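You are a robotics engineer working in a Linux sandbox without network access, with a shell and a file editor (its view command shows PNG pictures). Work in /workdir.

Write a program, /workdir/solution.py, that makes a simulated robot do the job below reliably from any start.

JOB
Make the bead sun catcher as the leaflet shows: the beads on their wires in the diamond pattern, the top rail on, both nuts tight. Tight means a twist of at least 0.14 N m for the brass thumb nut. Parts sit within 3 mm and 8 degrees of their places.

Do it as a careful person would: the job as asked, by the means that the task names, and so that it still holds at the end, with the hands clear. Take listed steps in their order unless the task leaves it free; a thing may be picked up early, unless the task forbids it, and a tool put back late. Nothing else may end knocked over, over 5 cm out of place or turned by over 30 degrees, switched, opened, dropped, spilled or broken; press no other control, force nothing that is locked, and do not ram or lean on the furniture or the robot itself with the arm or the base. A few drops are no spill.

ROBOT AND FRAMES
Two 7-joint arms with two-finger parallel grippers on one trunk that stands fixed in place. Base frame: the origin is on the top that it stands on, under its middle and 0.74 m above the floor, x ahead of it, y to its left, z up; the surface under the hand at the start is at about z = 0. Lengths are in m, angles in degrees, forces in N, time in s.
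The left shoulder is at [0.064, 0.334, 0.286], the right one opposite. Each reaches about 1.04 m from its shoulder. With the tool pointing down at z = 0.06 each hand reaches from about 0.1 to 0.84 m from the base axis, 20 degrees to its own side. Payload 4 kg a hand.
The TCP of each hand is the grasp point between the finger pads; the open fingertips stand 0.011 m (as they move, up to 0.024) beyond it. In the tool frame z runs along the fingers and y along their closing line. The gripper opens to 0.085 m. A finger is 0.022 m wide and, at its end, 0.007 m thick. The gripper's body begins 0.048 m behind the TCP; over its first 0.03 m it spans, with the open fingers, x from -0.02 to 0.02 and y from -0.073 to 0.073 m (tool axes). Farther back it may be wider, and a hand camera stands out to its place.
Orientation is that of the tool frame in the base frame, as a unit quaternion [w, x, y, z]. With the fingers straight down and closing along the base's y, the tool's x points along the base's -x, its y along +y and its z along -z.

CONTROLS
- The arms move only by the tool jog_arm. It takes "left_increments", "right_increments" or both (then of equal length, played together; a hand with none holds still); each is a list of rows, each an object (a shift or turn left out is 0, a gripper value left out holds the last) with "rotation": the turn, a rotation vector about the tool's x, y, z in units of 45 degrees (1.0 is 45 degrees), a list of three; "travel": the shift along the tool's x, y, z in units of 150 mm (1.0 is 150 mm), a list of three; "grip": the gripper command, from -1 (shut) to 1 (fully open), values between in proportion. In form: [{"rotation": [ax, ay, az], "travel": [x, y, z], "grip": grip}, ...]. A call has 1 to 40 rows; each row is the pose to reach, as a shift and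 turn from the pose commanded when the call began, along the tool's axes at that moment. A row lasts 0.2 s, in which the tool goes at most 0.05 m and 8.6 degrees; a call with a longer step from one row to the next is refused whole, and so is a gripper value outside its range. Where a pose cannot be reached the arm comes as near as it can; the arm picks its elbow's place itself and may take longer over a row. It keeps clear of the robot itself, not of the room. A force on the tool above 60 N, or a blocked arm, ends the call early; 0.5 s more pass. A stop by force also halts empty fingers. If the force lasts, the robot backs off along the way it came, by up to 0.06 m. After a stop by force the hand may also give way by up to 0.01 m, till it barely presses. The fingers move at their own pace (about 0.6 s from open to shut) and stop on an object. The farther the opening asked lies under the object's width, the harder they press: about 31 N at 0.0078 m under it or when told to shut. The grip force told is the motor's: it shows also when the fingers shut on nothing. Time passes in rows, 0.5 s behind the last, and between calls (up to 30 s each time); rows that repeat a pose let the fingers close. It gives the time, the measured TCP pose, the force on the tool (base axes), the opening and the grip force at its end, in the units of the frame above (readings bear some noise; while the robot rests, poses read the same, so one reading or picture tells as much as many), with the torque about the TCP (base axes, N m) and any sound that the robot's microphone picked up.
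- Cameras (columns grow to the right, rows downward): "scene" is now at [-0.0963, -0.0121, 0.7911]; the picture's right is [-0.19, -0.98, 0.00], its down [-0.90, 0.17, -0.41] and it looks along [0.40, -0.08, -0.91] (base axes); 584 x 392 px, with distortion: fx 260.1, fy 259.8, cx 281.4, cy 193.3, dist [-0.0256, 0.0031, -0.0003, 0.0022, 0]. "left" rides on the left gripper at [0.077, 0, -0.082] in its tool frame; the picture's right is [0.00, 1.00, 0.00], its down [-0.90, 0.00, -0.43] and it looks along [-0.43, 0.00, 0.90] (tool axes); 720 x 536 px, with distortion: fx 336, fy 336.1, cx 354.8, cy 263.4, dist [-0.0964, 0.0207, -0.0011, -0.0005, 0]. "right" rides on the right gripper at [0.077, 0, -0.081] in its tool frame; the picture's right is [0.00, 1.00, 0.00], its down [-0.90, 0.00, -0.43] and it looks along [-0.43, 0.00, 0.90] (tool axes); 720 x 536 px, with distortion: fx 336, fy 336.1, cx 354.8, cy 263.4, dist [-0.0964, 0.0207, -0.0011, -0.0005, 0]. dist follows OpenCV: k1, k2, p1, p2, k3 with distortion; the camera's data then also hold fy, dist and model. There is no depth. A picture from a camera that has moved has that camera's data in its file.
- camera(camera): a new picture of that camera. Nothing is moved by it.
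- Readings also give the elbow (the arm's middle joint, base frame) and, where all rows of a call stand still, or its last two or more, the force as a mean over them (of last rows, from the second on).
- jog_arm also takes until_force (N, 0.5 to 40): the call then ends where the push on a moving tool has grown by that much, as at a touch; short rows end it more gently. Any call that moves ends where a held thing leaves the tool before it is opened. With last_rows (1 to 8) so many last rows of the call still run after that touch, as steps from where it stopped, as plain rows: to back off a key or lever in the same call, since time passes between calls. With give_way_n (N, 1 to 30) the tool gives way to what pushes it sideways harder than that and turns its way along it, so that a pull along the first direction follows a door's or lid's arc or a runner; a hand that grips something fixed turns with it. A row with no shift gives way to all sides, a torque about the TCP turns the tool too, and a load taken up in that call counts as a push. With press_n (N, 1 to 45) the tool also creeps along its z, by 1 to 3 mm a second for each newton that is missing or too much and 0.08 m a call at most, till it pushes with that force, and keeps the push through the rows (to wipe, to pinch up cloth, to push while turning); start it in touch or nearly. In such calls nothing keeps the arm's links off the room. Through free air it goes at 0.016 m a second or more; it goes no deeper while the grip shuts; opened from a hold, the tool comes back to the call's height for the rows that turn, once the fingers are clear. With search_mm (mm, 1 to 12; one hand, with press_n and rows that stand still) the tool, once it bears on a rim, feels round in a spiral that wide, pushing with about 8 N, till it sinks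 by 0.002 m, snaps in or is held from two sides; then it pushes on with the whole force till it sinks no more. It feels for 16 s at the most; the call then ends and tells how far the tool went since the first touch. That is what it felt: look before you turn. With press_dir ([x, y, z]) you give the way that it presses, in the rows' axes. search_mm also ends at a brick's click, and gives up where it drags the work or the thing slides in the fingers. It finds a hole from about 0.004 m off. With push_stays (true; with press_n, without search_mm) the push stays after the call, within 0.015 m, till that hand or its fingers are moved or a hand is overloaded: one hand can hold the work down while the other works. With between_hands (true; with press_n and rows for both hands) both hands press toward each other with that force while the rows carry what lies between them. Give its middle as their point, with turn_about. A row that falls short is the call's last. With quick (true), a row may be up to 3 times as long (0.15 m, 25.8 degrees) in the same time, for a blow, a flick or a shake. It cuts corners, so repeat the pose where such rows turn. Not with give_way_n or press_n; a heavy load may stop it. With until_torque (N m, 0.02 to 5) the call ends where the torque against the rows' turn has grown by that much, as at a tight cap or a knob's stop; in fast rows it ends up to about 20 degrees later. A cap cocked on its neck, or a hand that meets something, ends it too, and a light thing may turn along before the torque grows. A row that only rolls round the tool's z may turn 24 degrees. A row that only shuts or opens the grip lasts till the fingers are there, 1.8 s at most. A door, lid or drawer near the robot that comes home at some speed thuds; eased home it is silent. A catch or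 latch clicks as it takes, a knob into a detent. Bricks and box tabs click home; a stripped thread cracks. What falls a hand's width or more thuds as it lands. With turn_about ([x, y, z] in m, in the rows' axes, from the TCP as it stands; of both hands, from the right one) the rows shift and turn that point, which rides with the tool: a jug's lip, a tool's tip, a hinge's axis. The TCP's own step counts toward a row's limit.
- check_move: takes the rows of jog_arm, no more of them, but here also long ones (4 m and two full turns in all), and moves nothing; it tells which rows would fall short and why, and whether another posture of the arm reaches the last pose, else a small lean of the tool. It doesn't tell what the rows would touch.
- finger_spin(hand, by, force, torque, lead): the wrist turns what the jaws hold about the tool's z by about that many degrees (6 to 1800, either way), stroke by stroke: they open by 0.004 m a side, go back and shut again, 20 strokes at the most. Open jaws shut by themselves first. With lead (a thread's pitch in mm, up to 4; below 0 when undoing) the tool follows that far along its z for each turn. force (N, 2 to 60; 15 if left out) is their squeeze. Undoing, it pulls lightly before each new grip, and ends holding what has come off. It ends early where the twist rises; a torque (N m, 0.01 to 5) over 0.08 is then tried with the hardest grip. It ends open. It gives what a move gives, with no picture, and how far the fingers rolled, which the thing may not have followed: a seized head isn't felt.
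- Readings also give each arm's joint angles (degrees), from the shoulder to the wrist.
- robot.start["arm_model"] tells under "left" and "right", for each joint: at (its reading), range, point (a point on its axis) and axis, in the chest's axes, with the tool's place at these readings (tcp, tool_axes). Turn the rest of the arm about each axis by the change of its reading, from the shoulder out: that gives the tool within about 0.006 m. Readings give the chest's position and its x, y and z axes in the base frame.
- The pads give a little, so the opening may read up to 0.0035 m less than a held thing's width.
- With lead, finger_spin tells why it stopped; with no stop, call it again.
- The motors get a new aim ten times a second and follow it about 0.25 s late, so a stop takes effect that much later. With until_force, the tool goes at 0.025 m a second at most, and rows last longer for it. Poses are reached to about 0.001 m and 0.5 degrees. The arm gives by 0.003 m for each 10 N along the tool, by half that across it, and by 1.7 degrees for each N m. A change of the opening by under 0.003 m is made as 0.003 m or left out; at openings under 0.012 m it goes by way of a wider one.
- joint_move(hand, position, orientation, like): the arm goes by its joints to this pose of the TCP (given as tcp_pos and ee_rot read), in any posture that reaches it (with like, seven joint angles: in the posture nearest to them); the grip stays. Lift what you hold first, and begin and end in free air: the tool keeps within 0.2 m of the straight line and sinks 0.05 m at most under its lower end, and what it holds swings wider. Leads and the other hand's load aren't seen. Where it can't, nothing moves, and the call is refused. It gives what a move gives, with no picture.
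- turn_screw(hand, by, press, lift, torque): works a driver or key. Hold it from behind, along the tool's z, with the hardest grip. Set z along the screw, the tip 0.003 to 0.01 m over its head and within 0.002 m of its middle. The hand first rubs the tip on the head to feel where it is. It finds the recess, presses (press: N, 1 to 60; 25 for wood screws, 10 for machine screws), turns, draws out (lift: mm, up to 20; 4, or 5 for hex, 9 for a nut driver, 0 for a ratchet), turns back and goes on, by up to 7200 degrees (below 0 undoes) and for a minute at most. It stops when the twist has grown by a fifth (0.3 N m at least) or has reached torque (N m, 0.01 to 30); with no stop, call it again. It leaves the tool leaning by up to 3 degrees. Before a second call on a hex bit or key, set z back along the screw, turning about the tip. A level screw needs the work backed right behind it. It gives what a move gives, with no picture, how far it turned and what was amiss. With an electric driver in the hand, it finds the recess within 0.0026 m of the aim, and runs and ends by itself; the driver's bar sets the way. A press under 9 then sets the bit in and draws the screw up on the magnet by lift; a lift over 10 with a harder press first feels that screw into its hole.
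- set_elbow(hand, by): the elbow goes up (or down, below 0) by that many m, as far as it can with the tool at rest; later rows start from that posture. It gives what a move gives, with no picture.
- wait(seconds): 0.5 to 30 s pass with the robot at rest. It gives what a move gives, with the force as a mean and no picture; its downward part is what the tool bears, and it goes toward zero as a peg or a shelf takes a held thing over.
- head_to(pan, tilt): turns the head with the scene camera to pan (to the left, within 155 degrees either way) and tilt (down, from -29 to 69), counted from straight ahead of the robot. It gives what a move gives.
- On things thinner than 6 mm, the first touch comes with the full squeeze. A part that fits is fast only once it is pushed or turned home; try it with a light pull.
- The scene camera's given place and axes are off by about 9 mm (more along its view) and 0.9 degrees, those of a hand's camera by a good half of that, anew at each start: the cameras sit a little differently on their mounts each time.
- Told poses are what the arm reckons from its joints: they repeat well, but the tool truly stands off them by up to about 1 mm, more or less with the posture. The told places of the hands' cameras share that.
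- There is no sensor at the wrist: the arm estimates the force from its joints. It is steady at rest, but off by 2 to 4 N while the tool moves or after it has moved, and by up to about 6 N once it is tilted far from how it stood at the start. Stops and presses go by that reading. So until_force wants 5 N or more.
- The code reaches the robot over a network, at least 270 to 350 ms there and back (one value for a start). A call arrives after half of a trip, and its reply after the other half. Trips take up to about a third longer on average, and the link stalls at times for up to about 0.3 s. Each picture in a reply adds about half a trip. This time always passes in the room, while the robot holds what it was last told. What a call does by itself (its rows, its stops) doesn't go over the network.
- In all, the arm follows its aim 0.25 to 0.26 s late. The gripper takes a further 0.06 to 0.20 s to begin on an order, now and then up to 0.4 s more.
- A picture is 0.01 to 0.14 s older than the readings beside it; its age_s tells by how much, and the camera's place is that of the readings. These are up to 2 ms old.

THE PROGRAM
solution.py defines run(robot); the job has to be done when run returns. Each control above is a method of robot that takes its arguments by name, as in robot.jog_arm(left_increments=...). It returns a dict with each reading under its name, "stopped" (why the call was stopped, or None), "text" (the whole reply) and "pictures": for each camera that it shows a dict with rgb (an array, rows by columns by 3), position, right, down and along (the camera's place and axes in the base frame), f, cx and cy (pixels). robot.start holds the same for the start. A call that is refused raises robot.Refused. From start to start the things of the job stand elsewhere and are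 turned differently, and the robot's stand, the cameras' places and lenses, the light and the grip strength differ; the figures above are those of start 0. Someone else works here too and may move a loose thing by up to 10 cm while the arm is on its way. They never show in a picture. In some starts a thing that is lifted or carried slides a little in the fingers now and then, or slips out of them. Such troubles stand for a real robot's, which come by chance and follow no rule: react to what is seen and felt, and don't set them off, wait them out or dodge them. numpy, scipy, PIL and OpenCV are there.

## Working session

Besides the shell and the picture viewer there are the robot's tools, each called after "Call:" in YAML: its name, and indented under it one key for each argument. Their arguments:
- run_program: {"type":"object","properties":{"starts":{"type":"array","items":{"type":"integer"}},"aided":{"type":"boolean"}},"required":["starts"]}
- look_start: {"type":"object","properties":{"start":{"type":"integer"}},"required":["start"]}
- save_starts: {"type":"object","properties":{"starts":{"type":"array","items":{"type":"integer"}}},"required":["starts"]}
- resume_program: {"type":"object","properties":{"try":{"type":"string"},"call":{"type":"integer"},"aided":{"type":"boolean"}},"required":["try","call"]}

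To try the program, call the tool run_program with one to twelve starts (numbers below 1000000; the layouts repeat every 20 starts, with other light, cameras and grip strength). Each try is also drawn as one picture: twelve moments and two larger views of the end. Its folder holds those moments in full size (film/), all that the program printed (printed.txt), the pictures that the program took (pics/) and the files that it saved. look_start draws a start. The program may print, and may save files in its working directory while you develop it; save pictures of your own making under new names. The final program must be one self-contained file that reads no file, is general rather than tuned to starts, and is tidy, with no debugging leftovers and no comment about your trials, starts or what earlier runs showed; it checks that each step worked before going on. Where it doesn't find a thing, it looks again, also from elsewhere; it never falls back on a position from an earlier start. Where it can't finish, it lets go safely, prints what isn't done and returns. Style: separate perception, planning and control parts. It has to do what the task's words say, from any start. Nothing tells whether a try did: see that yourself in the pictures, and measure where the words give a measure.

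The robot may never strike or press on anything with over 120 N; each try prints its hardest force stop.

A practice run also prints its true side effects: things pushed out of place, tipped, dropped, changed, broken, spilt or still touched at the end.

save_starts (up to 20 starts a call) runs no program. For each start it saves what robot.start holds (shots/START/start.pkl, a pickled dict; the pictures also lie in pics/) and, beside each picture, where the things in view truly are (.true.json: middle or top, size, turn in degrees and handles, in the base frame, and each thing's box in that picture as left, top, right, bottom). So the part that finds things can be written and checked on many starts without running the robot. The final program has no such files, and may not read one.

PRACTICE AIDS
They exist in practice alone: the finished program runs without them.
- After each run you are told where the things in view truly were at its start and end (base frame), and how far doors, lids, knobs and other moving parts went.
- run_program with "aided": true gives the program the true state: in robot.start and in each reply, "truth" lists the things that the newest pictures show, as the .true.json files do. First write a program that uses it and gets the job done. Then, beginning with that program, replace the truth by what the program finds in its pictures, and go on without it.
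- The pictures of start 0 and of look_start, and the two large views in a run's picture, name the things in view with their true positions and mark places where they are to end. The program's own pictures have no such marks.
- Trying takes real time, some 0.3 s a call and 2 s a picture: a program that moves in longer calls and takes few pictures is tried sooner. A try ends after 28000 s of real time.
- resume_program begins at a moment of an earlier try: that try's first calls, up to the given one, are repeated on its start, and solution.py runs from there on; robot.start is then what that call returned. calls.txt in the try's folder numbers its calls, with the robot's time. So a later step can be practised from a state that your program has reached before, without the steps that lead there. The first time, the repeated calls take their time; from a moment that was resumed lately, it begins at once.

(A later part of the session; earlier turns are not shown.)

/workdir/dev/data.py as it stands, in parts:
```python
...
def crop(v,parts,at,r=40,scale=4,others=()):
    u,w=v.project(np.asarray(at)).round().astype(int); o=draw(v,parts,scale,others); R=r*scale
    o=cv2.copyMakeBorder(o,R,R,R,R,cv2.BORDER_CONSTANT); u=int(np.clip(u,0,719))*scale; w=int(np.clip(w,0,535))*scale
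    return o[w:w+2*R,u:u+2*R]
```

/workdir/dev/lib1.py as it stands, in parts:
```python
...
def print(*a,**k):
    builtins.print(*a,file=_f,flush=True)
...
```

Call:
run_program:
  starts: [53,54,55,56,57,58,59,60,61,62,63,64]

```text
start 53: the program ran to its end; ended at 1144 s after 409 calls; force stops 0; side effects: none; picture: runs/025_start53/film.png
truly, at the start (base frame, m): sun catcher base middle [0.424, 0.034, 0.068], turned 81.0 degrees; blue resin bead middle [0.217, -0.371, 0.011], turned -103.0 degrees; white resin bead middle [0.458, 0.224, 0.021], turned 129.0 degrees; red resin bead middle [0.288, -0.221, 0.021], turned -89.0 degrees; white resin bead middle [0.438, 0.329, 0.011], turned -74.0 degrees; blue resin bead middle [0.265, 0.24, 0.021], turned 106.0 degrees; white resin bead middle [0.278, -0.036, 0.021], turned -40.0 degrees; red resin bead middle [0.178, 0.324, 0.012], turned 162.0 degrees; yellow resin bead middle [0.351, -0.118, 0.021], turned 93.0 degrees; red resin bead middle [0.221, 0.176, 0.021], turned 111.0 degrees; white resin bead middle [0.333, -0.065, 0.021], turned -91.0 degrees; blue resin bead middle [0.255, 0.299, 0.021], turned -38.0 degrees; white resin bead middle [0.141, -0.147, 0.011], turned -128.0 degrees; red resin bead middle [0.38, 0.297, 0.021], turned -160.0 degrees; white resin bead middle [0.346, -0.351, 0.011], turned -57.0 degrees; blue resin bead middle [0.196, 0.224, 0.021], turned 71.0 degrees
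truly, at the end (base frame, m): sun catcher base middle [0.421, 0.03, 0.068], turned 79.0 degrees; blue resin bead middle [0.41, -0.028, 0.089], turned -52.0 degrees; white resin bead middle [0.416, 0.001, 0.045], turned 112.0 degrees; red resin bead middle [0.426, 0.058, 0.067], turned -99.0 degrees; white resin bead middle [0.426, 0.059, 0.089], turned -100.0 degrees; blue resin bead middle [0.41, -0.028, 0.045], turned 168.0 degrees; white resin bead middle [0.41, -0.027, 0.067], turned -27.0 degrees; red resin bead middle [0.42, 0.029, 0.089], turned 136.0 degrees; yellow resin bead middle [0.421, 0.029, 0.067], turned 107.0 degrees; red resin bead middle [0.416, 0.001, 0.067], turned 84.0 degrees; white resin bead middle [0.427, 0.058, 0.045], turned -68.0 degrees; blue resin bead middle [0.431, 0.086, 0.045], turned -64.0 degrees; white resin bead middle [0.415, 0.001, 0.089], turned -133.0 degrees; red resin bead middle [0.42, 0.029, 0.045], turned -153.0 degrees; white resin bead middle [0.431, 0.086, 0.067], turned -40.0 degrees; blue resin bead middle [0.431, 0.086, 0.089], turned 24.0 degrees
The sun catcher is made and both nuts are tight.

start 54: the program ran to its end; ended at 1101 s after 374 calls; force stops 0; side effects: none; picture: runs/025_start54/film.png
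truly, at the start (base frame, m): sun catcher base middle [0.35, 0.007, 0.068], turned -90.0 degrees; blue resin bead middle [0.241, -0.198, 0.021], turned -80.0 degrees; white resin bead middle [0.208, 0.166, 0.021], turned -145.0 degrees; red resin bead middle [0.287, -0.217, 0.021], turned -90.0 degrees; white resin bead middle [0.213, 0.331, 0.012], turned 0.0 degrees; blue resin bead middle [0.332, 0.242, 0.021], turned -25.0 degrees; white resin bead middle [0.141, -0.181, 0.011], turned 59.0 degrees; red resin bead middle [0.454, 0.362, 0.011], turned -80.0 degrees; yellow resin bead middle [0.458, -0.271, 0.021], turned -180.0 degrees; red resin bead middle [0.282, 0.221, 0.021], turned -173.0 degrees; white resin bead middle [0.452, 0.02, 0.021], turned -107.0 degrees; blue resin bead middle [0.332, 0.199, 0.021], turned -160.0 degrees; white resin bead middle [0.241, -0.264, 0.021], turned 12.0 degrees; red resin bead middle [0.445, 0.205, 0.021], turned -1.0 degrees; white resin bead middle [0.287, -0.273, 0.021], turned -90.0 degrees; blue resin bead middle [0.482, 0.249, 0.011], turned 99.0 degrees
truly, at the end (base frame, m): sun catcher base middle [0.355, 0.008, 0.068], turned -91.0 degrees; white resin bead middle [0.356, 0.037, 0.045], turned -175.0 degrees; red resin bead middle [0.355, -0.02, 0.067], turned -94.0 degrees; blue resin bead middle [0.355, -0.05, 0.045], turned -28.0 degrees; red resin bead middle [0.355, 0.036, 0.067], turned -122.0 degrees; yellow resin bead middle [0.356, 0.007, 0.067], turned -140.0 degrees; white resin bead middle [0.355, -0.021, 0.045], turned 177.0 degrees; blue resin bead middle [0.357, 0.065, 0.045], turned 161.0 degrees; white resin bead middle [0.356, 0.065, 0.067], turned 81.0 degrees; red resin bead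 middle [0.355, 0.008, 0.045], turned -34.0 degrees; white resin bead middle [0.354, -0.05, 0.067], turned -55.0 degrees; pale top rail middle [0.356, 0.007, 0.108], turned 89.0 degrees; dark side post middle [0.352, -0.09, 0.068], turned 151.0 degrees; dark side post middle [0.358, 0.105, 0.068], turned -93.0 degrees; brass thumb nut middle [0.353, -0.09, 0.122], turned 99.0 degrees; brass thumb nut middle [0.357, 0.106, 0.122], turned -159.0 degrees
The sun catcher is made and both nuts are tight.

start 55: the program ran to its end; ended at 1162 s after 421 calls; force stops 0; side effects: none; picture: runs/025_start55/film.png
truly, at the start (base frame, m): sun catcher base middle [0.35, 0.107, 0.068], turned -90.0 degrees; blue resin bead middle [0.281, 0.158, 0.021], turned -71.0 degrees; white resin bead middle [0.213, 0.387, 0.021], turned -156.0 degrees; red resin bead middle [0.359, -0.227, 0.012], turned -169.0 degrees; white resin bead middle [0.423, 0.274, 0.021], turned 68.0 degrees; blue resin bead middle [0.287, 0.229, 0.021], turned 92.0 degrees; white resin bead middle [0.145, 0.051, 0.011], turned 9.0 degrees; red resin bead middle [0.291, 0.323, 0.021], turned 11.0 degrees; yellow resin bead middle [0.376, -0.138, 0.021], turned -179.0 degrees; red resin bead middle [0.139, 0.165, 0.011], turned -9.0 degrees; white resin bead middle [0.453, 0.075, 0.021], turned 120.0 degrees; blue resin bead middle [0.31, 0.27, 0.021], turned 110.0 degrees; white resin bead middle [0.166, -0.217, 0.011], turned -90.0 degrees; red resin bead middle [0.438, 0.4, 0.021], turned -13.0 degrees; white resin bead middle [0.312, -0.115, 0.021], turned -97.0 degrees; blue resin bead middle [0.511, 0.306, 0.012], turned -49.0 degrees
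truly, at the end (base frame, m): sun catcher base middle [0.353, 0.111, 0.068], turned -90.0 degrees; blue resin bead middle [0.354, 0.053, 0.045], turned 7.0 degrees; white resin bead middle [0.354, 0.082, 0.089], turned 117.0 degrees; red resin bead middle [0.353, 0.111, 0.089], turned 19.0 degrees; white resin bead middle [0.354, 0.082, 0.045], turned 42.0 degrees; blue resin bead middle [0.353, 0.053, 0.089], turned 32.0 degrees; white resin bead middle [0.353, 0.053, 0.067], turned 56.0 degrees; red resin bead middle [0.354, 0.081, 0.067], turned -36.0 degrees; yellow resin bead middle [0.354, 0.111, 0.067], turned -169.0 degrees; red resin bead middle [0.354, 0.139, 0.067], turned -3.0 degrees; white resin bead middle [0.354, 0.14, 0.045], turned 113.0 degrees; blue resin bead middle [0.354, 0.169, 0.045], turned 122.0 degrees; white resin bead middle [0.353, 0.139, 0.089], turned -36.0 degrees; red resin bead middle [0.354, 0.11, 0.045], turned -47.0 degrees; white resin bead middle [0.355, 0.169, 0.067], turned -78.0 degrees; blue resin bead middle [0.354, 0.168, 0.089], turned -122.0 degrees
The sun catcher is made and both nuts are tight.

start 56: the program ran to its end; ended at 1117 s after 383 calls; force stops 0; side effects: none; picture: runs/025_start56/film.png
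truly, at the start (base frame, m): sun catcher base middle [0.35, 0.057, 0.068], turned -90.0 degrees; blue resin bead middle [0.168, -0.181, 0.011], turned -49.0 degrees; white resin bead middle [0.17, 0.164, 0.011], turned 165.0 degrees; red resin bead middle [0.452, -0.273, 0.011], turned -14.0 degrees; white resin bead middle [0.236, 0.406, 0.011], turned 15.0 degrees; blue resin bead middle [0.369, 0.26, 0.021], turned -30.0 degrees; white resin bead middle [0.143, -0.246, 0.011], turned 47.0 degrees; red resin bead middle [0.286, 0.144, 0.021], turned -26.0 degrees; yellow resin bead middle [0.452, -0.061, 0.021], turned -70.0 degrees; red resin bead middle [0.3, 0.344, 0.021], turned 135.0 degrees; white resin bead middle [0.399, -0.155, 0.021], turned -111.0 degrees; blue resin bead middle [0.452, 0.202, 0.021], turned 10.0 degrees; white resin bead middle [0.202, -0.286, 0.011], turned -97.0 degrees; red resin bead middle [0.365, 0.208, 0.021], turned 141.0 degrees; white resin bead middle [0.287, -0.223, 0.021], turned -90.0 degrees; blue resin bead middle [0.165, 0.307, 0.012], turned 112.0 degrees
truly, at the end (base frame, m): sun catcher base middle [0.345, 0.055, 0.068], turned -92.0 degrees; white resin bead middle [0.347, 0.113, 0.067], turned 88.0 degrees; red resin bead middle [0.345, 0.056, 0.089], turned 7.0 degrees; white resin bead middle [0.343, -0.002, 0.067], turned -58.0 degrees; blue resin bead middle [0.348, 0.112, 0.045], turned -32.0 degrees; white resin bead middle [0.346, 0.084, 0.089], turned 111.0 degrees; red resin bead middle [0.346, 0.083, 0.067], turned 17.0 degrees; yellow resin bead middle [0.345, 0.055, 0.067], turned -73.0 degrees; red resin bead middle [0.344, 0.026, 0.067], turned 89.0 degrees; white resin bead middle [0.345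, 0.026, 0.045], turned -113.0 degrees; blue resin bead middle [0.343, -0.004, 0.045], turned -14.0 degrees; white resin bead middle [0.344, 0.026, 0.089], turned -34.0 degrees; red resin bead middle [0.345, 0.054, 0.045], turned 135.0 degrees; white resin bead middle [0.347, 0.083, 0.045], turned -73.0 degrees; blue resin bead middle [0.347, 0.113, 0.089], turned -141.0 degrees; pale top rail middle [0.346, 0.054, 0.108], turned -92.0 degrees
The sun catcher is made and both nuts are tight.

start 57: the program ran to its end; ended at 1105 s after 390 calls; force stops 0; side effects: none; picture: runs/025_start57/film.png
truly, at the start (base frame, m): sun catcher base middle [0.378, -0.076, 0.068], turned 99.0 degrees; blue resin bead middle [0.131, -0.193, 0.011], turned 51.0 degrees; white resin bead middle [0.192, 0.041, 0.021], turned -149.0 degrees; red resin bead middle [0.287, -0.317, 0.021], turned -90.0 degrees; white resin bead middle [0.196, -0.014, 0.021], turned -94.0 degrees; blue resin bead middle [0.393, 0.208, 0.021], turned 66.0 degrees; red resin bead middle [0.461, 0.061, 0.021], turned 57.0 degrees; yellow resin bead middle [0.388, -0.237, 0.021], turned -115.0 degrees; red resin bead middle [0.33, 0.078, 0.021], turned -145.0 degrees; white resin bead middle [0.344, -0.332, 0.021], turned -33.0 degrees; blue resin bead middle [0.458, 0.242, 0.012], turned 157.0 degrees; white resin bead middle [0.268, -0.428, 0.011], turned -86.0 degrees; red resin bead middle [0.287, -0.1, 0.021], turned 113.0 degrees; white resin bead middle [0.287, -0.373, 0.021], turned -90.0 degrees; blue resin bead middle [0.276, 0.131, 0.021], turned -15.0 degrees; pale top rail middle [0.24, -0.093, 0.023], turned -90.0 degrees
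truly, at the end (base frame, m): sun catcher base middle [0.376, -0.076, 0.068], turned 98.0 degrees; white resin bead middle [0.372, -0.047, 0.045], turned -119.0 degrees; white resin bead middle [0.38, -0.104, 0.045], turned -19.0 degrees; white resin bead middle [0.372, -0.048, 0.089], turned 83.0 degrees; red resin bead middle [0.375, -0.077, 0.045], turned 61.0 degrees; yellow resin bead middle [0.376, -0.077, 0.067], turned -92.0 degrees; red resin bead middle [0.379, -0.105, 0.067], turned -152.0 degrees; white resin bead middle [0.383, -0.133, 0.067], turned -25.0 degrees; blue resin bead middle [0.368, -0.02, 0.089], turned -26.0 degrees; red resin bead middle [0.372, -0.048, 0.067], turned 76.0 degrees; white resin bead middle [0.368, -0.02, 0.067], turned -18.0 degrees; blue resin bead middle [0.368, -0.02, 0.045], turned -1.0 degrees; pale top rail middle [0.376, -0.077, 0.108], turned -82.0 degrees; dark side post middle [0.39, -0.174, 0.068], turned -25.0 degrees; dark side post middle [0.363, 0.02, 0.068], turned -71.0 degrees; brass thumb nut middle [0.389, -0.173, 0.122], turned 70.0 degrees
The sun catcher is made and both nuts are tight.

start 58: the program ran to its end; ended at 1120 s after 376 calls; force stops 0; side effects: none; picture: runs/025_start58/film.png
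truly, at the start (base frame, m): sun catcher base middle [0.35, 0.007, 0.068], turned -90.0 degrees; blue resin bead middle [0.151, -0.07, 0.011], turned -91.0 degrees; white resin bead middle [0.267, 0.368, 0.011], turned -59.0 degrees; red resin bead middle [0.287, -0.217, 0.021], turned -90.0 degrees; white resin bead middle [0.201, 0.284, 0.021], turned -54.0 degrees; blue resin bead middle [0.144, 0.076, 0.011], turned 37.0 degrees; white resin bead middle [0.143, -0.11, 0.011], turned -170.0 degrees; red resin bead middle [0.485, 0.365, 0.011], turned -167.0 degrees; yellow resin bead middle [0.452, 0.033, 0.021], turned 126.0 degrees; red resin bead middle [0.192, 0.157, 0.021], turned -86.0 degrees; white resin bead middle [0.335, -0.295, 0.021], turned -107.0 degrees; blue resin bead middle [0.375, 0.196, 0.021], turned -87.0 degrees; white resin bead middle [0.263, -0.365, 0.011], turned -134.0 degrees; red resin bead middle [0.204, 0.223, 0.021], turned 58.0 degrees; white resin bead middle [0.287, -0.273, 0.021], turned -90.0 degrees; blue resin bead middle [0.448, 0.233, 0.021], turned -125.0 degrees
truly, at the end (base frame, m): sun catcher base middle [0.348, 0.003, 0.068], turned -92.0 degrees; blue resin bead middle [0.351, 0.06, 0.045], turned -146.0 degrees; white resin bead middle [0.35, 0.06, 0.067], turned -136.0 degrees; red resin bead middle [0.348, 0.003, 0.045], turned -107.0 degrees; white resin bead middle [0.349, 0.031, 0.089], turned -112.0 degrees; blue resin bead middle [0.35, 0.06, 0.089], turned 91.0 degrees; white resin bead middle [0.349, 0.031, 0.045], turned 162.0 degrees; red resin bead middle [0.347, -0.026, 0.067], turned 154.0 degrees; yellow resin bead middle [0.347, 0.002, 0.067], turned 107.0 degrees; red resin bead middle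 [0.349, 0.031, 0.067], turned -108.0 degrees; white resin bead middle [0.347, -0.027, 0.045], turned -113.0 degrees; blue resin bead middle [0.346, -0.056, 0.089], turned -101.0 degrees; white resin bead middle [0.347, -0.027, 0.089], turned 168.0 degrees; red resin bead middle [0.347, 0.002, 0.089], turned 47.0 degrees; white resin bead middle [0.346, -0.056, 0.067], turned -57.0 degrees; blue resin bead middle [0.346, -0.056, 0.045], turned -152.0 degrees
The sun catcher is made and both nuts are tight.

start 59: the program ran to its end; ended at 1135 s after 391 calls; force stops 0; side effects: none; picture: runs/025_start59/film.png
truly, at the start (base frame, m): sun catcher base middle [0.438, 0.087, 0.068], turned 91.0 degrees; blue resin bead middle [0.149, -0.121, 0.011], turned -138.0 degrees; white resin bead middle [0.282, 0.222, 0.021], turned -41.0 degrees; red resin bead middle [0.4, -0.2, 0.021], turned -19.0 degrees; white resin bead middle [0.328, 0.22, 0.021], turned 166.0 degrees; blue resin bead middle [0.376, 0.431, 0.011], turned 59.0 degrees; white resin bead middle [0.178, -0.078, 0.011], turned 104.0 degrees; red resin bead middle [0.436, 0.374, 0.021], turned 99.0 degrees; yellow resin bead middle [0.392, -0.088, 0.021], turned 28.0 degrees; red resin bead middle [0.329, 0.317, 0.021], turned 105.0 degrees; white resin bead middle [0.355, 0.131, 0.021], turned 117.0 degrees; blue resin bead middle [0.459, 0.307, 0.021], turned 9.0 degrees; white resin bead middle [0.164, -0.237, 0.011], turned -90.0 degrees; red resin bead middle [0.379, 0.309, 0.021], turned 110.0 degrees; white resin bead middle [0.331, -0.201, 0.021], turned -10.0 degrees; blue resin bead middle [0.194, 0.388, 0.021], turned 166.0 degrees
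truly, at the end (base frame, m): sun catcher base middle [0.438, 0.087, 0.068], turned 88.0 degrees; blue resin bead middle [0.435, 0.029, 0.089], turned 174.0 degrees; white resin bead middle [0.435, 0.03, 0.067], turned -32.0 degrees; red resin bead middle [0.438, 0.086, 0.089], turned -17.0 degrees; white resin bead middle [0.44, 0.116, 0.045], turned -169.0 degrees; blue resin bead middle [0.439, 0.144, 0.045], turned 40.0 degrees; white resin bead middle [0.439, 0.115, 0.089], turned 27.0 degrees; red resin bead middle [0.437, 0.057, 0.067], turned 54.0 degrees; yellow resin bead middle [0.438, 0.086, 0.067], turned 51.0 degrees; red resin bead middle [0.439, 0.116, 0.067], turned 110.0 degrees; white resin bead middle [0.437, 0.059, 0.045], turned 100.0 degrees; blue resin bead middle [0.435, 0.029, 0.045], turned -29.0 degrees; white resin bead middle [0.437, 0.057, 0.089], turned -44.0 degrees; red resin bead middle [0.438, 0.087, 0.045], turned 71.0 degrees; white resin bead middle [0.44, 0.145, 0.067], turned 18.0 degrees; blue resin bead middle [0.439, 0.145, 0.089], turned -141.0 degrees
The sun catcher is made and both nuts are tight.

start 60: the program ran to its end; ended at 1205 s after 434 calls; force stops 0; side effects: none; picture: runs/025_start60/film.png
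truly, at the start (base frame, m): sun catcher base middle [0.305, -0.087, 0.068], turned 88.0 degrees; blue resin bead middle [0.145, -0.051, 0.021], turned 98.0 degrees; white resin bead middle [0.261, 0.281, 0.011], turned 89.0 degrees; red resin bead middle [0.29, -0.349, 0.021], turned 58.0 degrees; white resin bead middle [0.247, 0.217, 0.021], turned 135.0 degrees; blue resin bead middle [0.176, 0.137, 0.021], turned -26.0 degrees; red resin bead middle [0.393, 0.279, 0.011], turned -29.0 degrees; yellow resin bead middle [0.396, -0.212, 0.021], turned 139.0 degrees; red resin bead middle [0.093, 0.196, 0.011], turned -52.0 degrees; white resin bead middle [0.336, -0.247, 0.021], turned 70.0 degrees; blue resin bead middle [0.246, 0.117, 0.021], turned 102.0 degrees; white resin bead middle [0.234, -0.273, 0.021], turned -11.0 degrees; red resin bead middle [0.381, 0.162, 0.021], turned 23.0 degrees; white resin bead middle [0.412, -0.404, 0.011], turned -96.0 degrees; blue resin bead middle [0.345, 0.258, 0.021], turned 105.0 degrees; pale top rail middle [0.088, -0.012, 0.006], turned 89.0 degrees
truly, at the end (base frame, m): sun catcher base middle [0.302, -0.087, 0.068], turned 85.0 degrees; blue resin bead middle [0.298, -0.145, 0.045], turned 74.0 degrees; white resin bead middle [0.3, -0.116, 0.089], turned 114.0 degrees; red resin bead middle [0.302, -0.087, 0.045], turned 106.0 degrees; white resin bead middle [0.307, -0.029, 0.067], turned 94.0 degrees; blue resin bead middle [0.307, -0.03, 0.089], turned -36.0 degrees; white resin bead middle [0.305, -0.059, 0.089], turned 57.0 degrees; red resin bead middle [0.302, -0.087, 0.089], turned -36.0 degrees; yellow resin bead middle [0.302, -0.087, 0.067], turned 149.0 degrees; red resin bead middle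 [0.305, -0.059, 0.067], turned -113.0 degrees; white resin bead middle [0.305, -0.058, 0.045], turned 80.0 degrees; blue resin bead middle [0.307, -0.03, 0.045], turned 84.0 degrees; white resin bead middle [0.298, -0.144, 0.067], turned 34.0 degrees; red resin bead middle [0.3, -0.116, 0.067], turned 23.0 degrees; white resin bead middle [0.3, -0.116, 0.045], turned -46.0 degrees; blue resin bead middle [0.298, -0.145, 0.089], turned 82.0 degrees
The sun catcher is made and both nuts are tight.

start 61: the program ran to its end; ended at 1111 s after 389 calls; force stops 0; side effects: none; picture: runs/025_start61/film.png
truly, at the start (base frame, m): sun catcher base middle [0.443, 0.053, 0.068], turned -83.0 degrees; blue resin bead middle [0.163, 0.03, 0.011], turned 79.0 degrees; white resin bead middle [0.453, 0.246, 0.021], turned 151.0 degrees; red resin bead middle [0.304, -0.036, 0.021], turned -59.0 degrees; white resin bead middle [0.424, 0.329, 0.021], turned -95.0 degrees; blue resin bead middle [0.167, 0.167, 0.011], turned 44.0 degrees; white resin bead middle [0.245, -0.174, 0.021], turned -103.0 degrees; red resin bead middle [0.229, 0.245, 0.021], turned -11.0 degrees; yellow resin bead middle [0.408, -0.119, 0.021], turned -78.0 degrees; red resin bead middle [0.285, 0.177, 0.021], turned -138.0 degrees; white resin bead middle [0.347, -0.091, 0.021], turned -96.0 degrees; blue resin bead middle [0.349, 0.38, 0.011], turned -50.0 degrees; white resin bead middle [0.273, -0.288, 0.011], turned 115.0 degrees; red resin bead middle [0.291, 0.094, 0.021], turned 125.0 degrees; white resin bead middle [0.287, -0.223, 0.021], turned -90.0 degrees; blue resin bead middle [0.168, 0.355, 0.011], turned 1.0 degrees
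truly, at the end (base frame, m): sun catcher base middle [0.443, 0.054, 0.068], turned -86.0 degrees; blue resin bead middle [0.447, -0.003, 0.045], turned 18.0 degrees; white resin bead middle [0.448, -0.003, 0.067], turned 131.0 degrees; red resin bead middle [0.445, 0.024, 0.067], turned -29.0 degrees; white resin bead middle [0.439, 0.112, 0.067], turned -106.0 degrees; blue resin bead middle [0.447, -0.003, 0.089], turned -16.0 degrees; white resin bead middle [0.445, 0.025, 0.089], turned -106.0 degrees; red resin bead middle [0.443, 0.054, 0.089], turned -73.0 degrees; yellow resin bead middle [0.443, 0.054, 0.067], turned -68.0 degrees; red resin bead middle [0.441, 0.083, 0.067], turned -128.0 degrees; white resin bead middle [0.445, 0.025, 0.045], turned -88.0 degrees; blue resin bead middle [0.439, 0.112, 0.045], turned -62.0 degrees; white resin bead middle [0.442, 0.083, 0.089], turned 54.0 degrees; red resin bead middle [0.443, 0.054, 0.045], turned 96.0 degrees; white resin bead middle [0.441, 0.082, 0.045], turned -54.0 degrees; blue resin bead middle [0.439, 0.111, 0.089], turned -69.0 degrees
The sun catcher is made and both nuts are tight.

start 62: the program ran to its end; ended at 1103 s after 376 calls; force stops 0; side effects: none; picture: runs/025_start62/film.png
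truly, at the start (base frame, m): sun catcher base middle [0.35, -0.043, 0.068], turned -90.0 degrees; blue resin bead middle [0.136, -0.327, 0.011], turned 4.0 degrees; white resin bead middle [0.271, 0.065, 0.021], turned 45.0 degrees; red resin bead middle [0.301, -0.253, 0.021], turned 73.0 degrees; white resin bead middle [0.346, 0.12, 0.021], turned -16.0 degrees; blue resin bead middle [0.287, 0.281, 0.011], turned 174.0 degrees; white resin bead middle [0.144, -0.299, 0.011], turned -169.0 degrees; red resin bead middle [0.483, 0.168, 0.011], turned 91.0 degrees; yellow resin bead middle [0.508, -0.347, 0.011], turned 59.0 degrees; red resin bead middle [0.156, 0.19, 0.012], turned 89.0 degrees; white resin bead middle [0.495, -0.292, 0.011], turned 117.0 degrees; blue resin bead middle [0.395, 0.138, 0.021], turned 70.0 degrees; white resin bead middle [0.197, -0.186, 0.021], turned -118.0 degrees; red resin bead middle [0.488, 0.112, 0.012], turned 113.0 degrees; white resin bead middle [0.334, -0.368, 0.011], turned -131.0 degrees; blue resin bead middle [0.277, 0.013, 0.021], turned 132.0 degrees
truly, at the end (base frame, m): sun catcher base middle [0.349, -0.044, 0.068], turned -91.0 degrees; white resin bead middle [0.349, -0.016, 0.045], turned 23.0 degrees; red resin bead middle [0.348, -0.044, 0.045], turned 55.0 degrees; white resin bead middle [0.348, -0.073, 0.045], turned -11.0 degrees; white resin bead middle [0.349, -0.015, 0.089], turned 54.0 degrees; red resin bead middle [0.348, -0.073, 0.067], turned 165.0 degrees; yellow resin bead middle [0.348, -0.044, 0.067], turned 99.0 degrees; red resin bead middle [0.35, -0.015, 0.067], turned 26.0 degrees; white resin bead middle [0.347, -0.102, 0.067], turned 156.0 degrees; blue resin bead middle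 [0.348, -0.102, 0.045], turned 63.0 degrees; white resin bead middle [0.349, 0.013, 0.067], turned -117.0 degrees; blue resin bead middle [0.349, 0.014, 0.045], turned 87.0 degrees; pale top rail middle [0.349, -0.045, 0.108], turned -91.0 degrees; dark side post middle [0.35, 0.053, 0.068], turned 20.0 degrees; dark side post middle [0.346, -0.142, 0.068], turned 72.0 degrees; brass thumb nut middle [0.351, 0.054, 0.122], turned -65.0 degrees
The sun catcher is made and both nuts are tight.

start 63: the program ran to its end; ended at 1243 s after 447 calls; force stops 0; side effects: none; picture: runs/025_start63/film.png
truly, at the start (base frame, m): sun catcher base middle [0.35, 0.007, 0.068], turned -90.0 degrees; blue resin bead middle [0.225, -0.345, 0.011], turned -88.0 degrees; white resin bead middle [0.243, 0.226, 0.021], turned 85.0 degrees; red resin bead middle [0.36, -0.302, 0.021], turned 124.0 degrees; white resin bead middle [0.326, 0.236, 0.021], turned 134.0 degrees; blue resin bead middle [0.289, 0.189, 0.021], turned 92.0 degrees; white resin bead middle [0.285, -0.086, 0.021], turned -55.0 degrees; red resin bead middle [0.176, 0.248, 0.011], turned -59.0 degrees; yellow resin bead middle [0.414, 0.032, 0.021], turned -63.0 degrees; red resin bead middle [0.462, 0.177, 0.021], turned 100.0 degrees; white resin bead middle [0.449, -0.128, 0.021], turned -19.0 degrees; blue resin bead middle [0.418, 0.21, 0.021], turned -71.0 degrees; white resin bead middle [0.14, -0.265, 0.011], turned -76.0 degrees; red resin bead middle [0.158, 0.157, 0.012], turned 159.0 degrees; white resin bead middle [0.311, -0.284, 0.021], turned 17.0 degrees; blue resin bead middle [0.33, 0.159, 0.021], turned 84.0 degrees
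truly, at the end (base frame, m): sun catcher base middle [0.351, 0.01, 0.068], turned -92.0 degrees; blue resin bead middle [0.352, 0.068, 0.089], turned -4.0 degrees; white resin bead middle [0.35, -0.018, 0.089], turned 58.0 degrees; red resin bead middle [0.351, -0.018, 0.067], turned 136.0 degrees; white resin bead middle [0.35, -0.018, 0.045], turned 143.0 degrees; blue resin bead middle [0.353, 0.067, 0.045], turned 79.0 degrees; white resin bead middle [0.35, -0.047, 0.067], turned -2.0 degrees; red resin bead middle [0.352, 0.039, 0.067], turned -135.0 degrees; yellow resin bead middle [0.352, 0.01, 0.067], turned -120.0 degrees; red resin bead middle [0.352, 0.01, 0.045], turned 84.0 degrees; white resin bead middle [0.353, 0.039, 0.045], turned -27.0 degrees; white resin bead middle [0.352, 0.039, 0.089], turned 166.0 degrees; red resin bead middle [0.351, 0.01, 0.089], turned -129.0 degrees; white resin bead middle [0.353, 0.068, 0.067], turned 31.0 degrees; blue resin bead middle [0.35, -0.048, 0.045], turned 84.0 degrees; pale top rail middle [0.352, 0.01, 0.108], turned -91.0 degrees
The sun catcher is made and both nuts are tight.

start 64: the program ran to its end; ended at 1207 s after 424 calls; force stops 0; side effects: none; picture: runs/025_start64/film.png
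truly, at the start (base frame, m): sun catcher base middle [0.35, 0.007, 0.068], turned -90.0 degrees; blue resin bead middle [0.165, -0.108, 0.011], turned 54.0 degrees; white resin bead middle [0.487, 0.287, 0.012], turned 101.0 degrees; red resin bead middle [0.287, -0.217, 0.021], turned -90.0 degrees; white resin bead middle [0.399, 0.337, 0.012], turned -2.0 degrees; blue resin bead middle [0.169, 0.315, 0.012], turned 92.0 degrees; white resin bead middle [0.144, -0.211, 0.011], turned -149.0 degrees; red resin bead middle [0.483, 0.221, 0.011], turned 93.0 degrees; yellow resin bead middle [0.354, -0.257, 0.021], turned -17.0 degrees; red resin bead middle [0.382, 0.208, 0.021], turned 10.0 degrees; white resin bead middle [0.512, -0.088, 0.011], turned 84.0 degrees; blue resin bead middle [0.297, 0.178, 0.021], turned 28.0 degrees; white resin bead middle [0.144, -0.276, 0.011], turned -64.0 degrees; red resin bead middle [0.194, 0.266, 0.021], turned 6.0 degrees; white resin bead middle [0.315, -0.316, 0.011], turned 137.0 degrees; blue resin bead middle [0.432, 0.157, 0.021], turned 102.0 degrees
truly, at the end (base frame, m): sun catcher base middle [0.348, 0.005, 0.068], turned -92.0 degrees; blue resin bead middle [0.345, -0.053, 0.089], turned -19.0 degrees; white resin bead middle [0.349, 0.033, 0.089], turned -81.0 degrees; red resin bead middle [0.347, -0.024, 0.067], turned -88.0 degrees; white resin bead middle [0.347, -0.024, 0.089], turned -36.0 degrees; blue resin bead middle [0.349, 0.062, 0.089], turned -163.0 degrees; white resin bead middle [0.346, -0.054, 0.067], turned -125.0 degrees; red resin bead middle [0.349, 0.033, 0.067], turned 167.0 degrees; yellow resin bead middle [0.347, 0.005, 0.067], turned -4.0 degrees; red resin bead middle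 [0.348, 0.005, 0.045], turned -6.0 degrees; white resin bead middle [0.347, -0.024, 0.045], turned 129.0 degrees; blue resin bead middle [0.349, 0.063, 0.045], turned 34.0 degrees; white resin bead middle [0.35, 0.063, 0.067], turned -171.0 degrees; red resin bead middle [0.348, 0.004, 0.089], turned -42.0 degrees; white resin bead middle [0.348, 0.033, 0.045], turned 151.0 degrees; blue resin bead middle [0.346, -0.053, 0.045], turned 91.0 degrees
The sun catcher is made and both nuts are tight.
```

```bash
cd /workdir; cp solution.py bak/solution_025.py; ls runs/025_start53 runs/025_start53/film; ls runs/025_start53/pics | tail -4; grep -n finger_spin runs/025_start53/calls.txt | cut -c1-260; python -c "
from PIL import Image; print(Image.open('runs/025_start53/film.png').size)"
```

```text
runs/025_start53:
calls.txt
film
film.png
pics
printed.txt
solution.py

runs/025_start53/film:
00_0s.png
01_65s.png
02_89s.png
03_129s.png
04_182s.png
05_232s.png
06_325s.png
07_405s.png
08_561s.png
09_852s.png
10_989s.png
11_1144s.png
452_left.json
452_left.png
457_left.json
457_left.png
359:359 736.0 s finger_spin
362:362 809.5 s finger_spin
365:365 850.1 s finger_spin
368:368 866.7 s finger_spin
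369:369 883.8 s finger_spin
394:394 989.1 s finger_spin
397:397 1062.0 s finger_spin
400:400 1111.5 s finger_spin
403:403 1126.8 s finger_spin
404:404 1134.7 s finger_spin
(1280, 1000)
```

View /workdir/runs/025_start53/film.png

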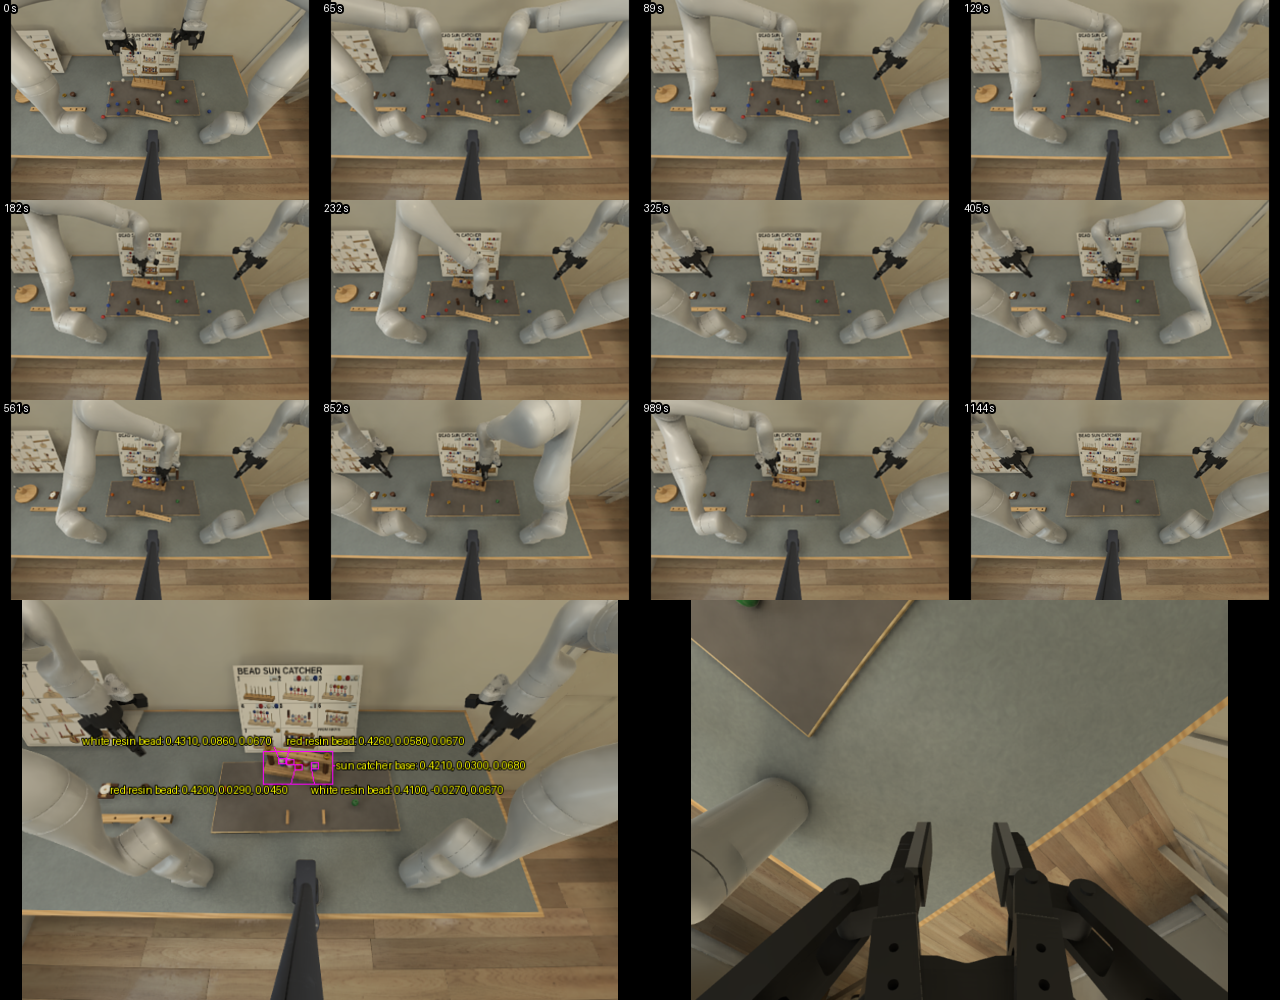

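```bash
cd /workdir; cat > dev/ends.py <<'F'
# montage of the last hand picture (and the one after the first nut) of each start of a run
import sys,glob,os,re
from PIL import Image, ImageDraw
run=sys.argv[1]; which=sys.argv[2]
ds=sorted(glob.glob(f'/workdir/runs/{run}_start*'),key=lambda d:int(d.split('start')[-1]))
W,H=480,357; im=Image.new('RGB',(4*W,((len(ds)+3)//4)*H))
for k,d in enumerate(ds):
    if which=='scene':
        f=sorted(glob.glob(d+'/film/*.png'))[-1]; p=Image.open(f).convert('RGB'); w,h=p.size
        p=p.crop((int(w*0.28),int(h*0.25),int(w*0.72),int(h*0.74))).resize((W,H),Image.LANCZOS)
    else:
        fs=sorted(glob.glob(d+'/pics/*.png'),key=lambda f:int(os.path.basename(f).split('_')[0]))
        p=Image.open(fs[int(which)]).convert('RGB').resize((W,H),Image.LANCZOS)
    ImageDraw.Draw(p).text((4,4),d.split('_')[-1],fill=(255,255,0)); im.paste(p,(k%4*W,k//4*H))
im.save(f'/workdir/v/ends_{which}.png')
F
python dev/ends.py 025 -1; python dev/ends.py 025 scene; python dev/ends.py 025 -5
```

```text
(no output)
```

View /workdir/v/ends_-1.png

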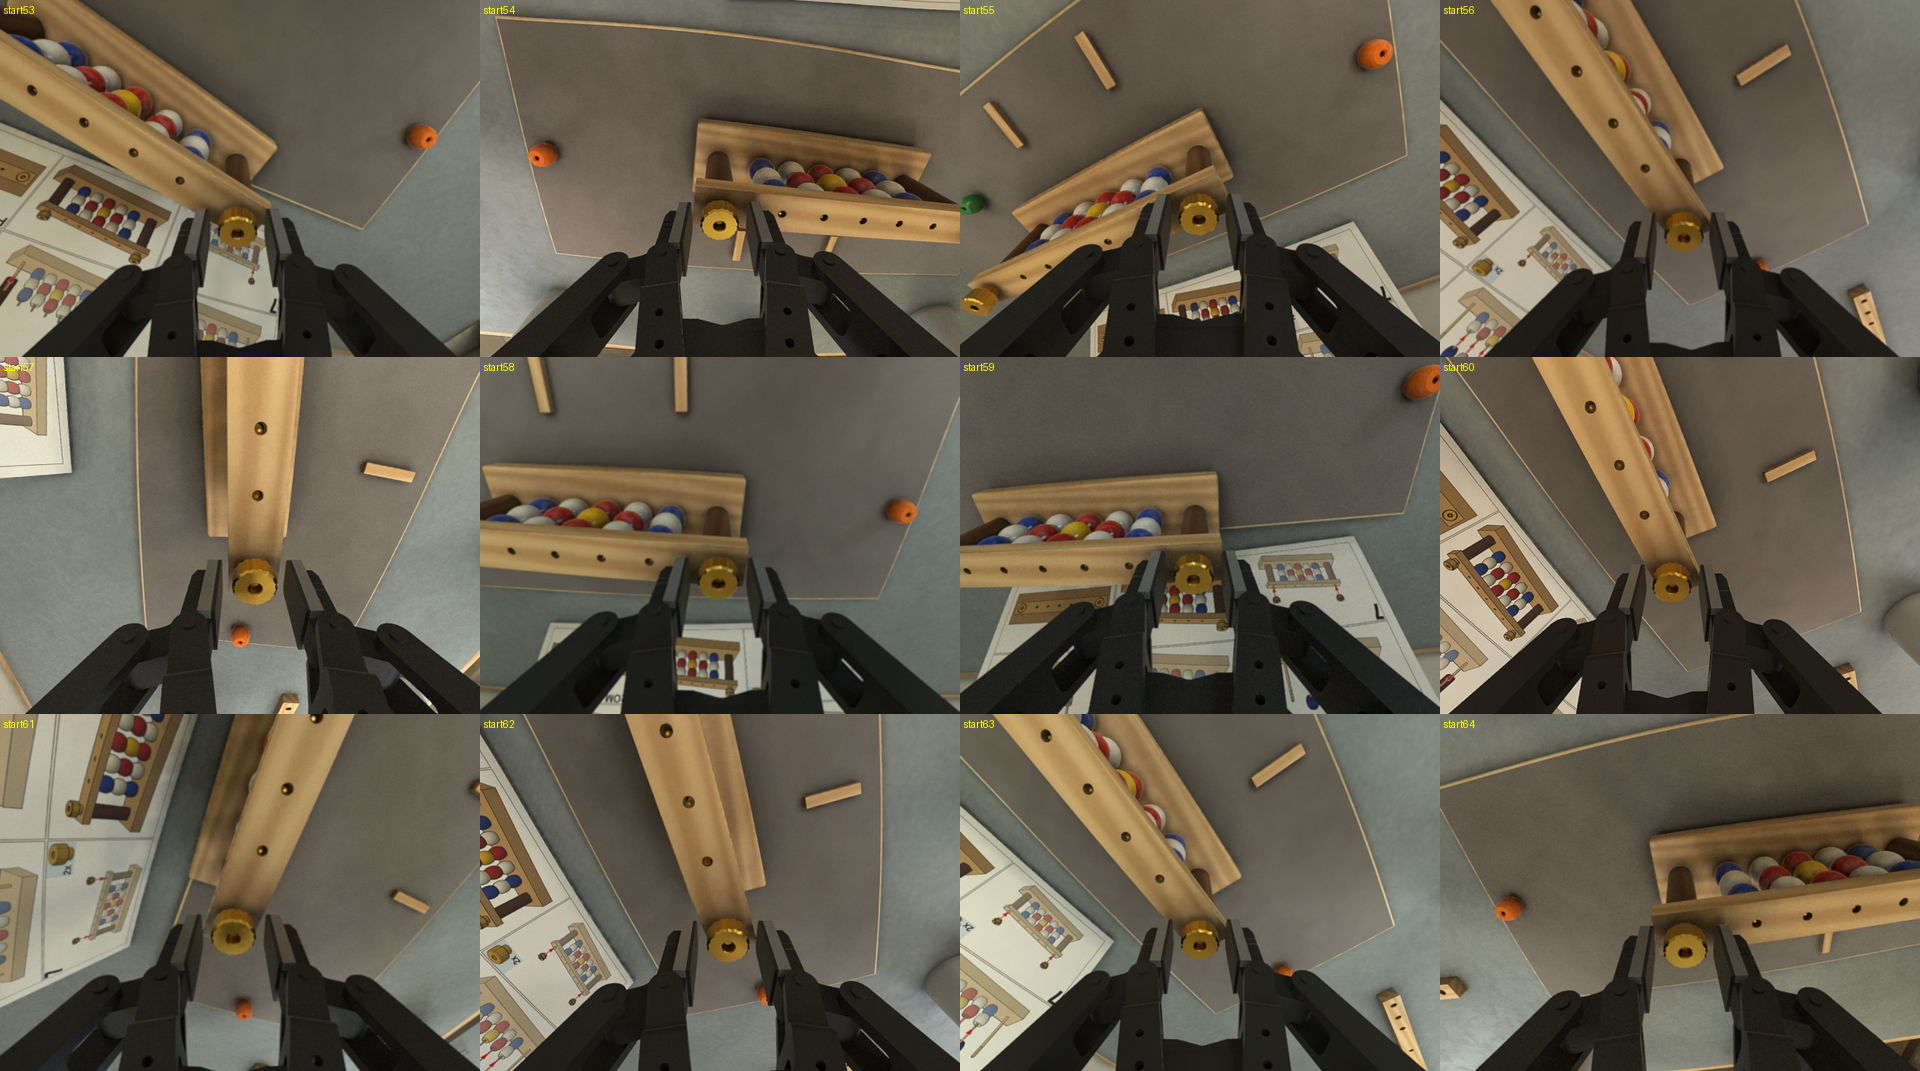

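View /workdir/v/ends_scene.png

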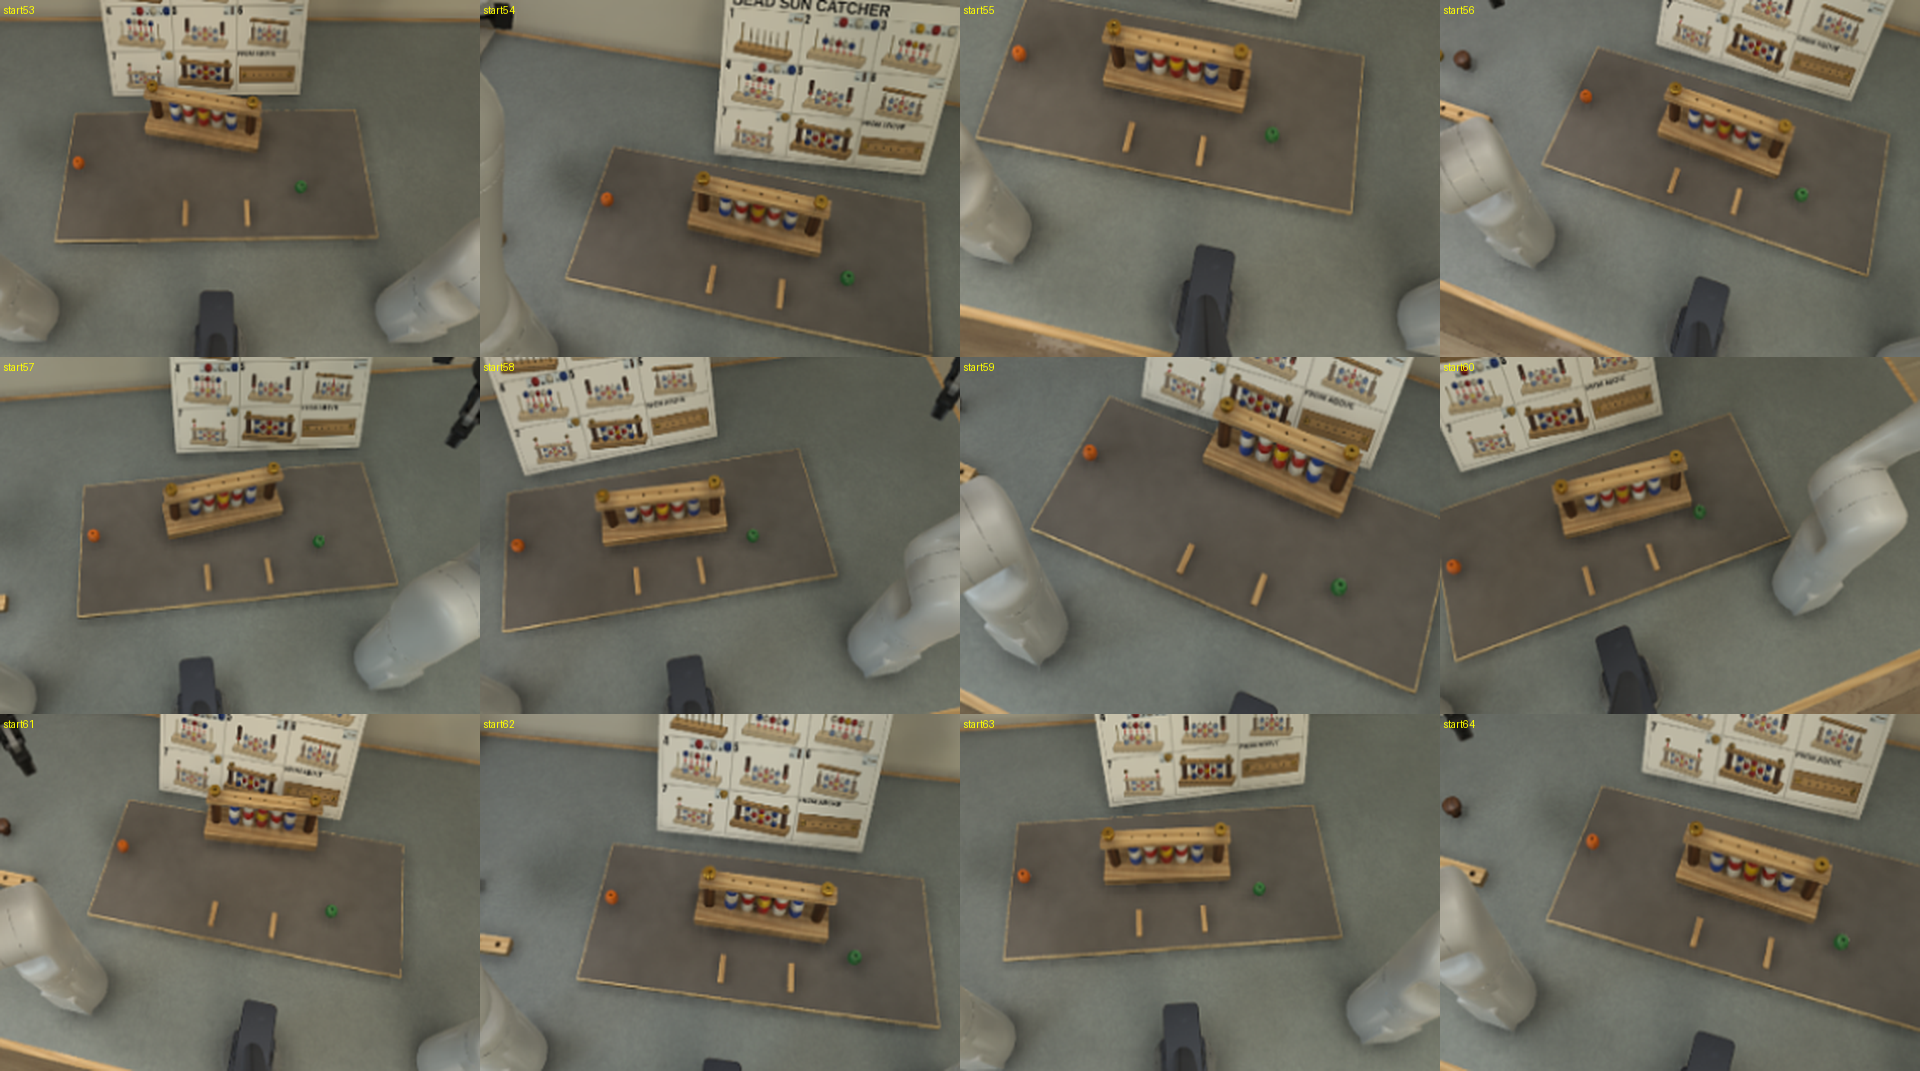

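```bash
cd /workdir; sed -n '1,3p;30,50p' runs/025_start53/calls.txt; cat runs/025_start53/pics/457_left.json; for s in $(seq 53 64); do d=runs/025_start$s; echo $s pics $(ls $d/pics/*.png | wc -l) spins $(grep -c finger_spin $d/calls.txt) joint $(grep -c joint_move $d/calls.txt) other: $(awk '{$1="";$2="";$3=""; print}' $d/calls.txt | sort | uniq -c | tr -s ' ' | tr '\n' ';' | cut -c1-200); done
```

```text
1 1.4 s jog_arm
2 2.6 s jog_arm
3 8.4 s joint_move
30 83.0 s check_move
31 86.8 s jog_arm
32 87.2 s camera
33 88.9 s jog_arm
34 90.1 s jog_arm
35 91.4 s jog_arm
36 93.8 s jog_arm
37 95.0 s jog_arm
38 96.3 s jog_arm
39 96.7 s camera
40 98.3 s jog_arm
41 99.6 s jog_arm
42 100.8 s jog_arm
43 105.7 s jog_arm
44 106.9 s jog_arm
45 108.8 s jog_arm
46 109.1 s camera
47 111.0 s check_move
48 114.6 s jog_arm
49 114.9 s camera
50 117.0 s jog_arm
{"position": [0.3688, 0.0927, 0.2237], "right": [-0.4275, 0.904, 0.006], "down": [0.8164, 0.3832, 0.4321], "along": [0.3884, 0.1897, -0.9018], "f": 336.0, "cx": 354.8, "cy": 263.4, "fy": 336.1, "dist": [-0.0964, 0.0207, -0.0011, -0.0005, 0], "model": "radial", "age_s": 0.022}53 pics 86 spins 10 joint 3 other: 83 camera; 55 check_move; 10 finger_spin; 258 jog_arm; 3 joint_move;
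54 pics 80 spins 10 joint 3 other: 77 camera; 52 check_move; 10 finger_spin; 232 jog_arm; 3 joint_move;
55 pics 90 spins 10 joint 2 other: 87 camera; 58 check_move; 10 finger_spin; 264 jog_arm; 2 joint_move;
56 pics 81 spins 10 joint 2 other: 78 camera; 55 check_move; 10 finger_spin; 236 jog_arm; 2 joint_move;
57 pics 84 spins 10 joint 2 other: 81 camera; 55 check_move; 10 finger_spin; 242 jog_arm; 2 joint_move;
58 pics 82 spins 10 joint 2 other: 79 camera; 49 check_move; 10 finger_spin; 236 jog_arm; 2 joint_move;
59 pics 82 spins 10 joint 3 other: 79 camera; 55 check_move; 10 finger_spin; 244 jog_arm; 3 joint_move;
60 pics 86 spins 10 joint 6 other: 83 camera; 78 check_move; 10 finger_spin; 257 jog_arm; 6 joint_move;
61 pics 82 spins 10 joint 2 other: 79 camera; 54 check_move; 10 finger_spin; 244 jog_arm; 2 joint_move;
62 pics 79 spins 10 joint 2 other: 76 camera; 54 check_move; 10 finger_spin; 234 jog_arm; 2 joint_move;
63 pics 99 spins 10 joint 4 other: 96 camera; 65 check_move; 10 finger_spin; 272 jog_arm; 4 joint_move;
64 pics 83 spins 10 joint 4 other: 80 camera; 76 check_move; 10 finger_spin; 253 jog_arm; 4 joint_move;
```

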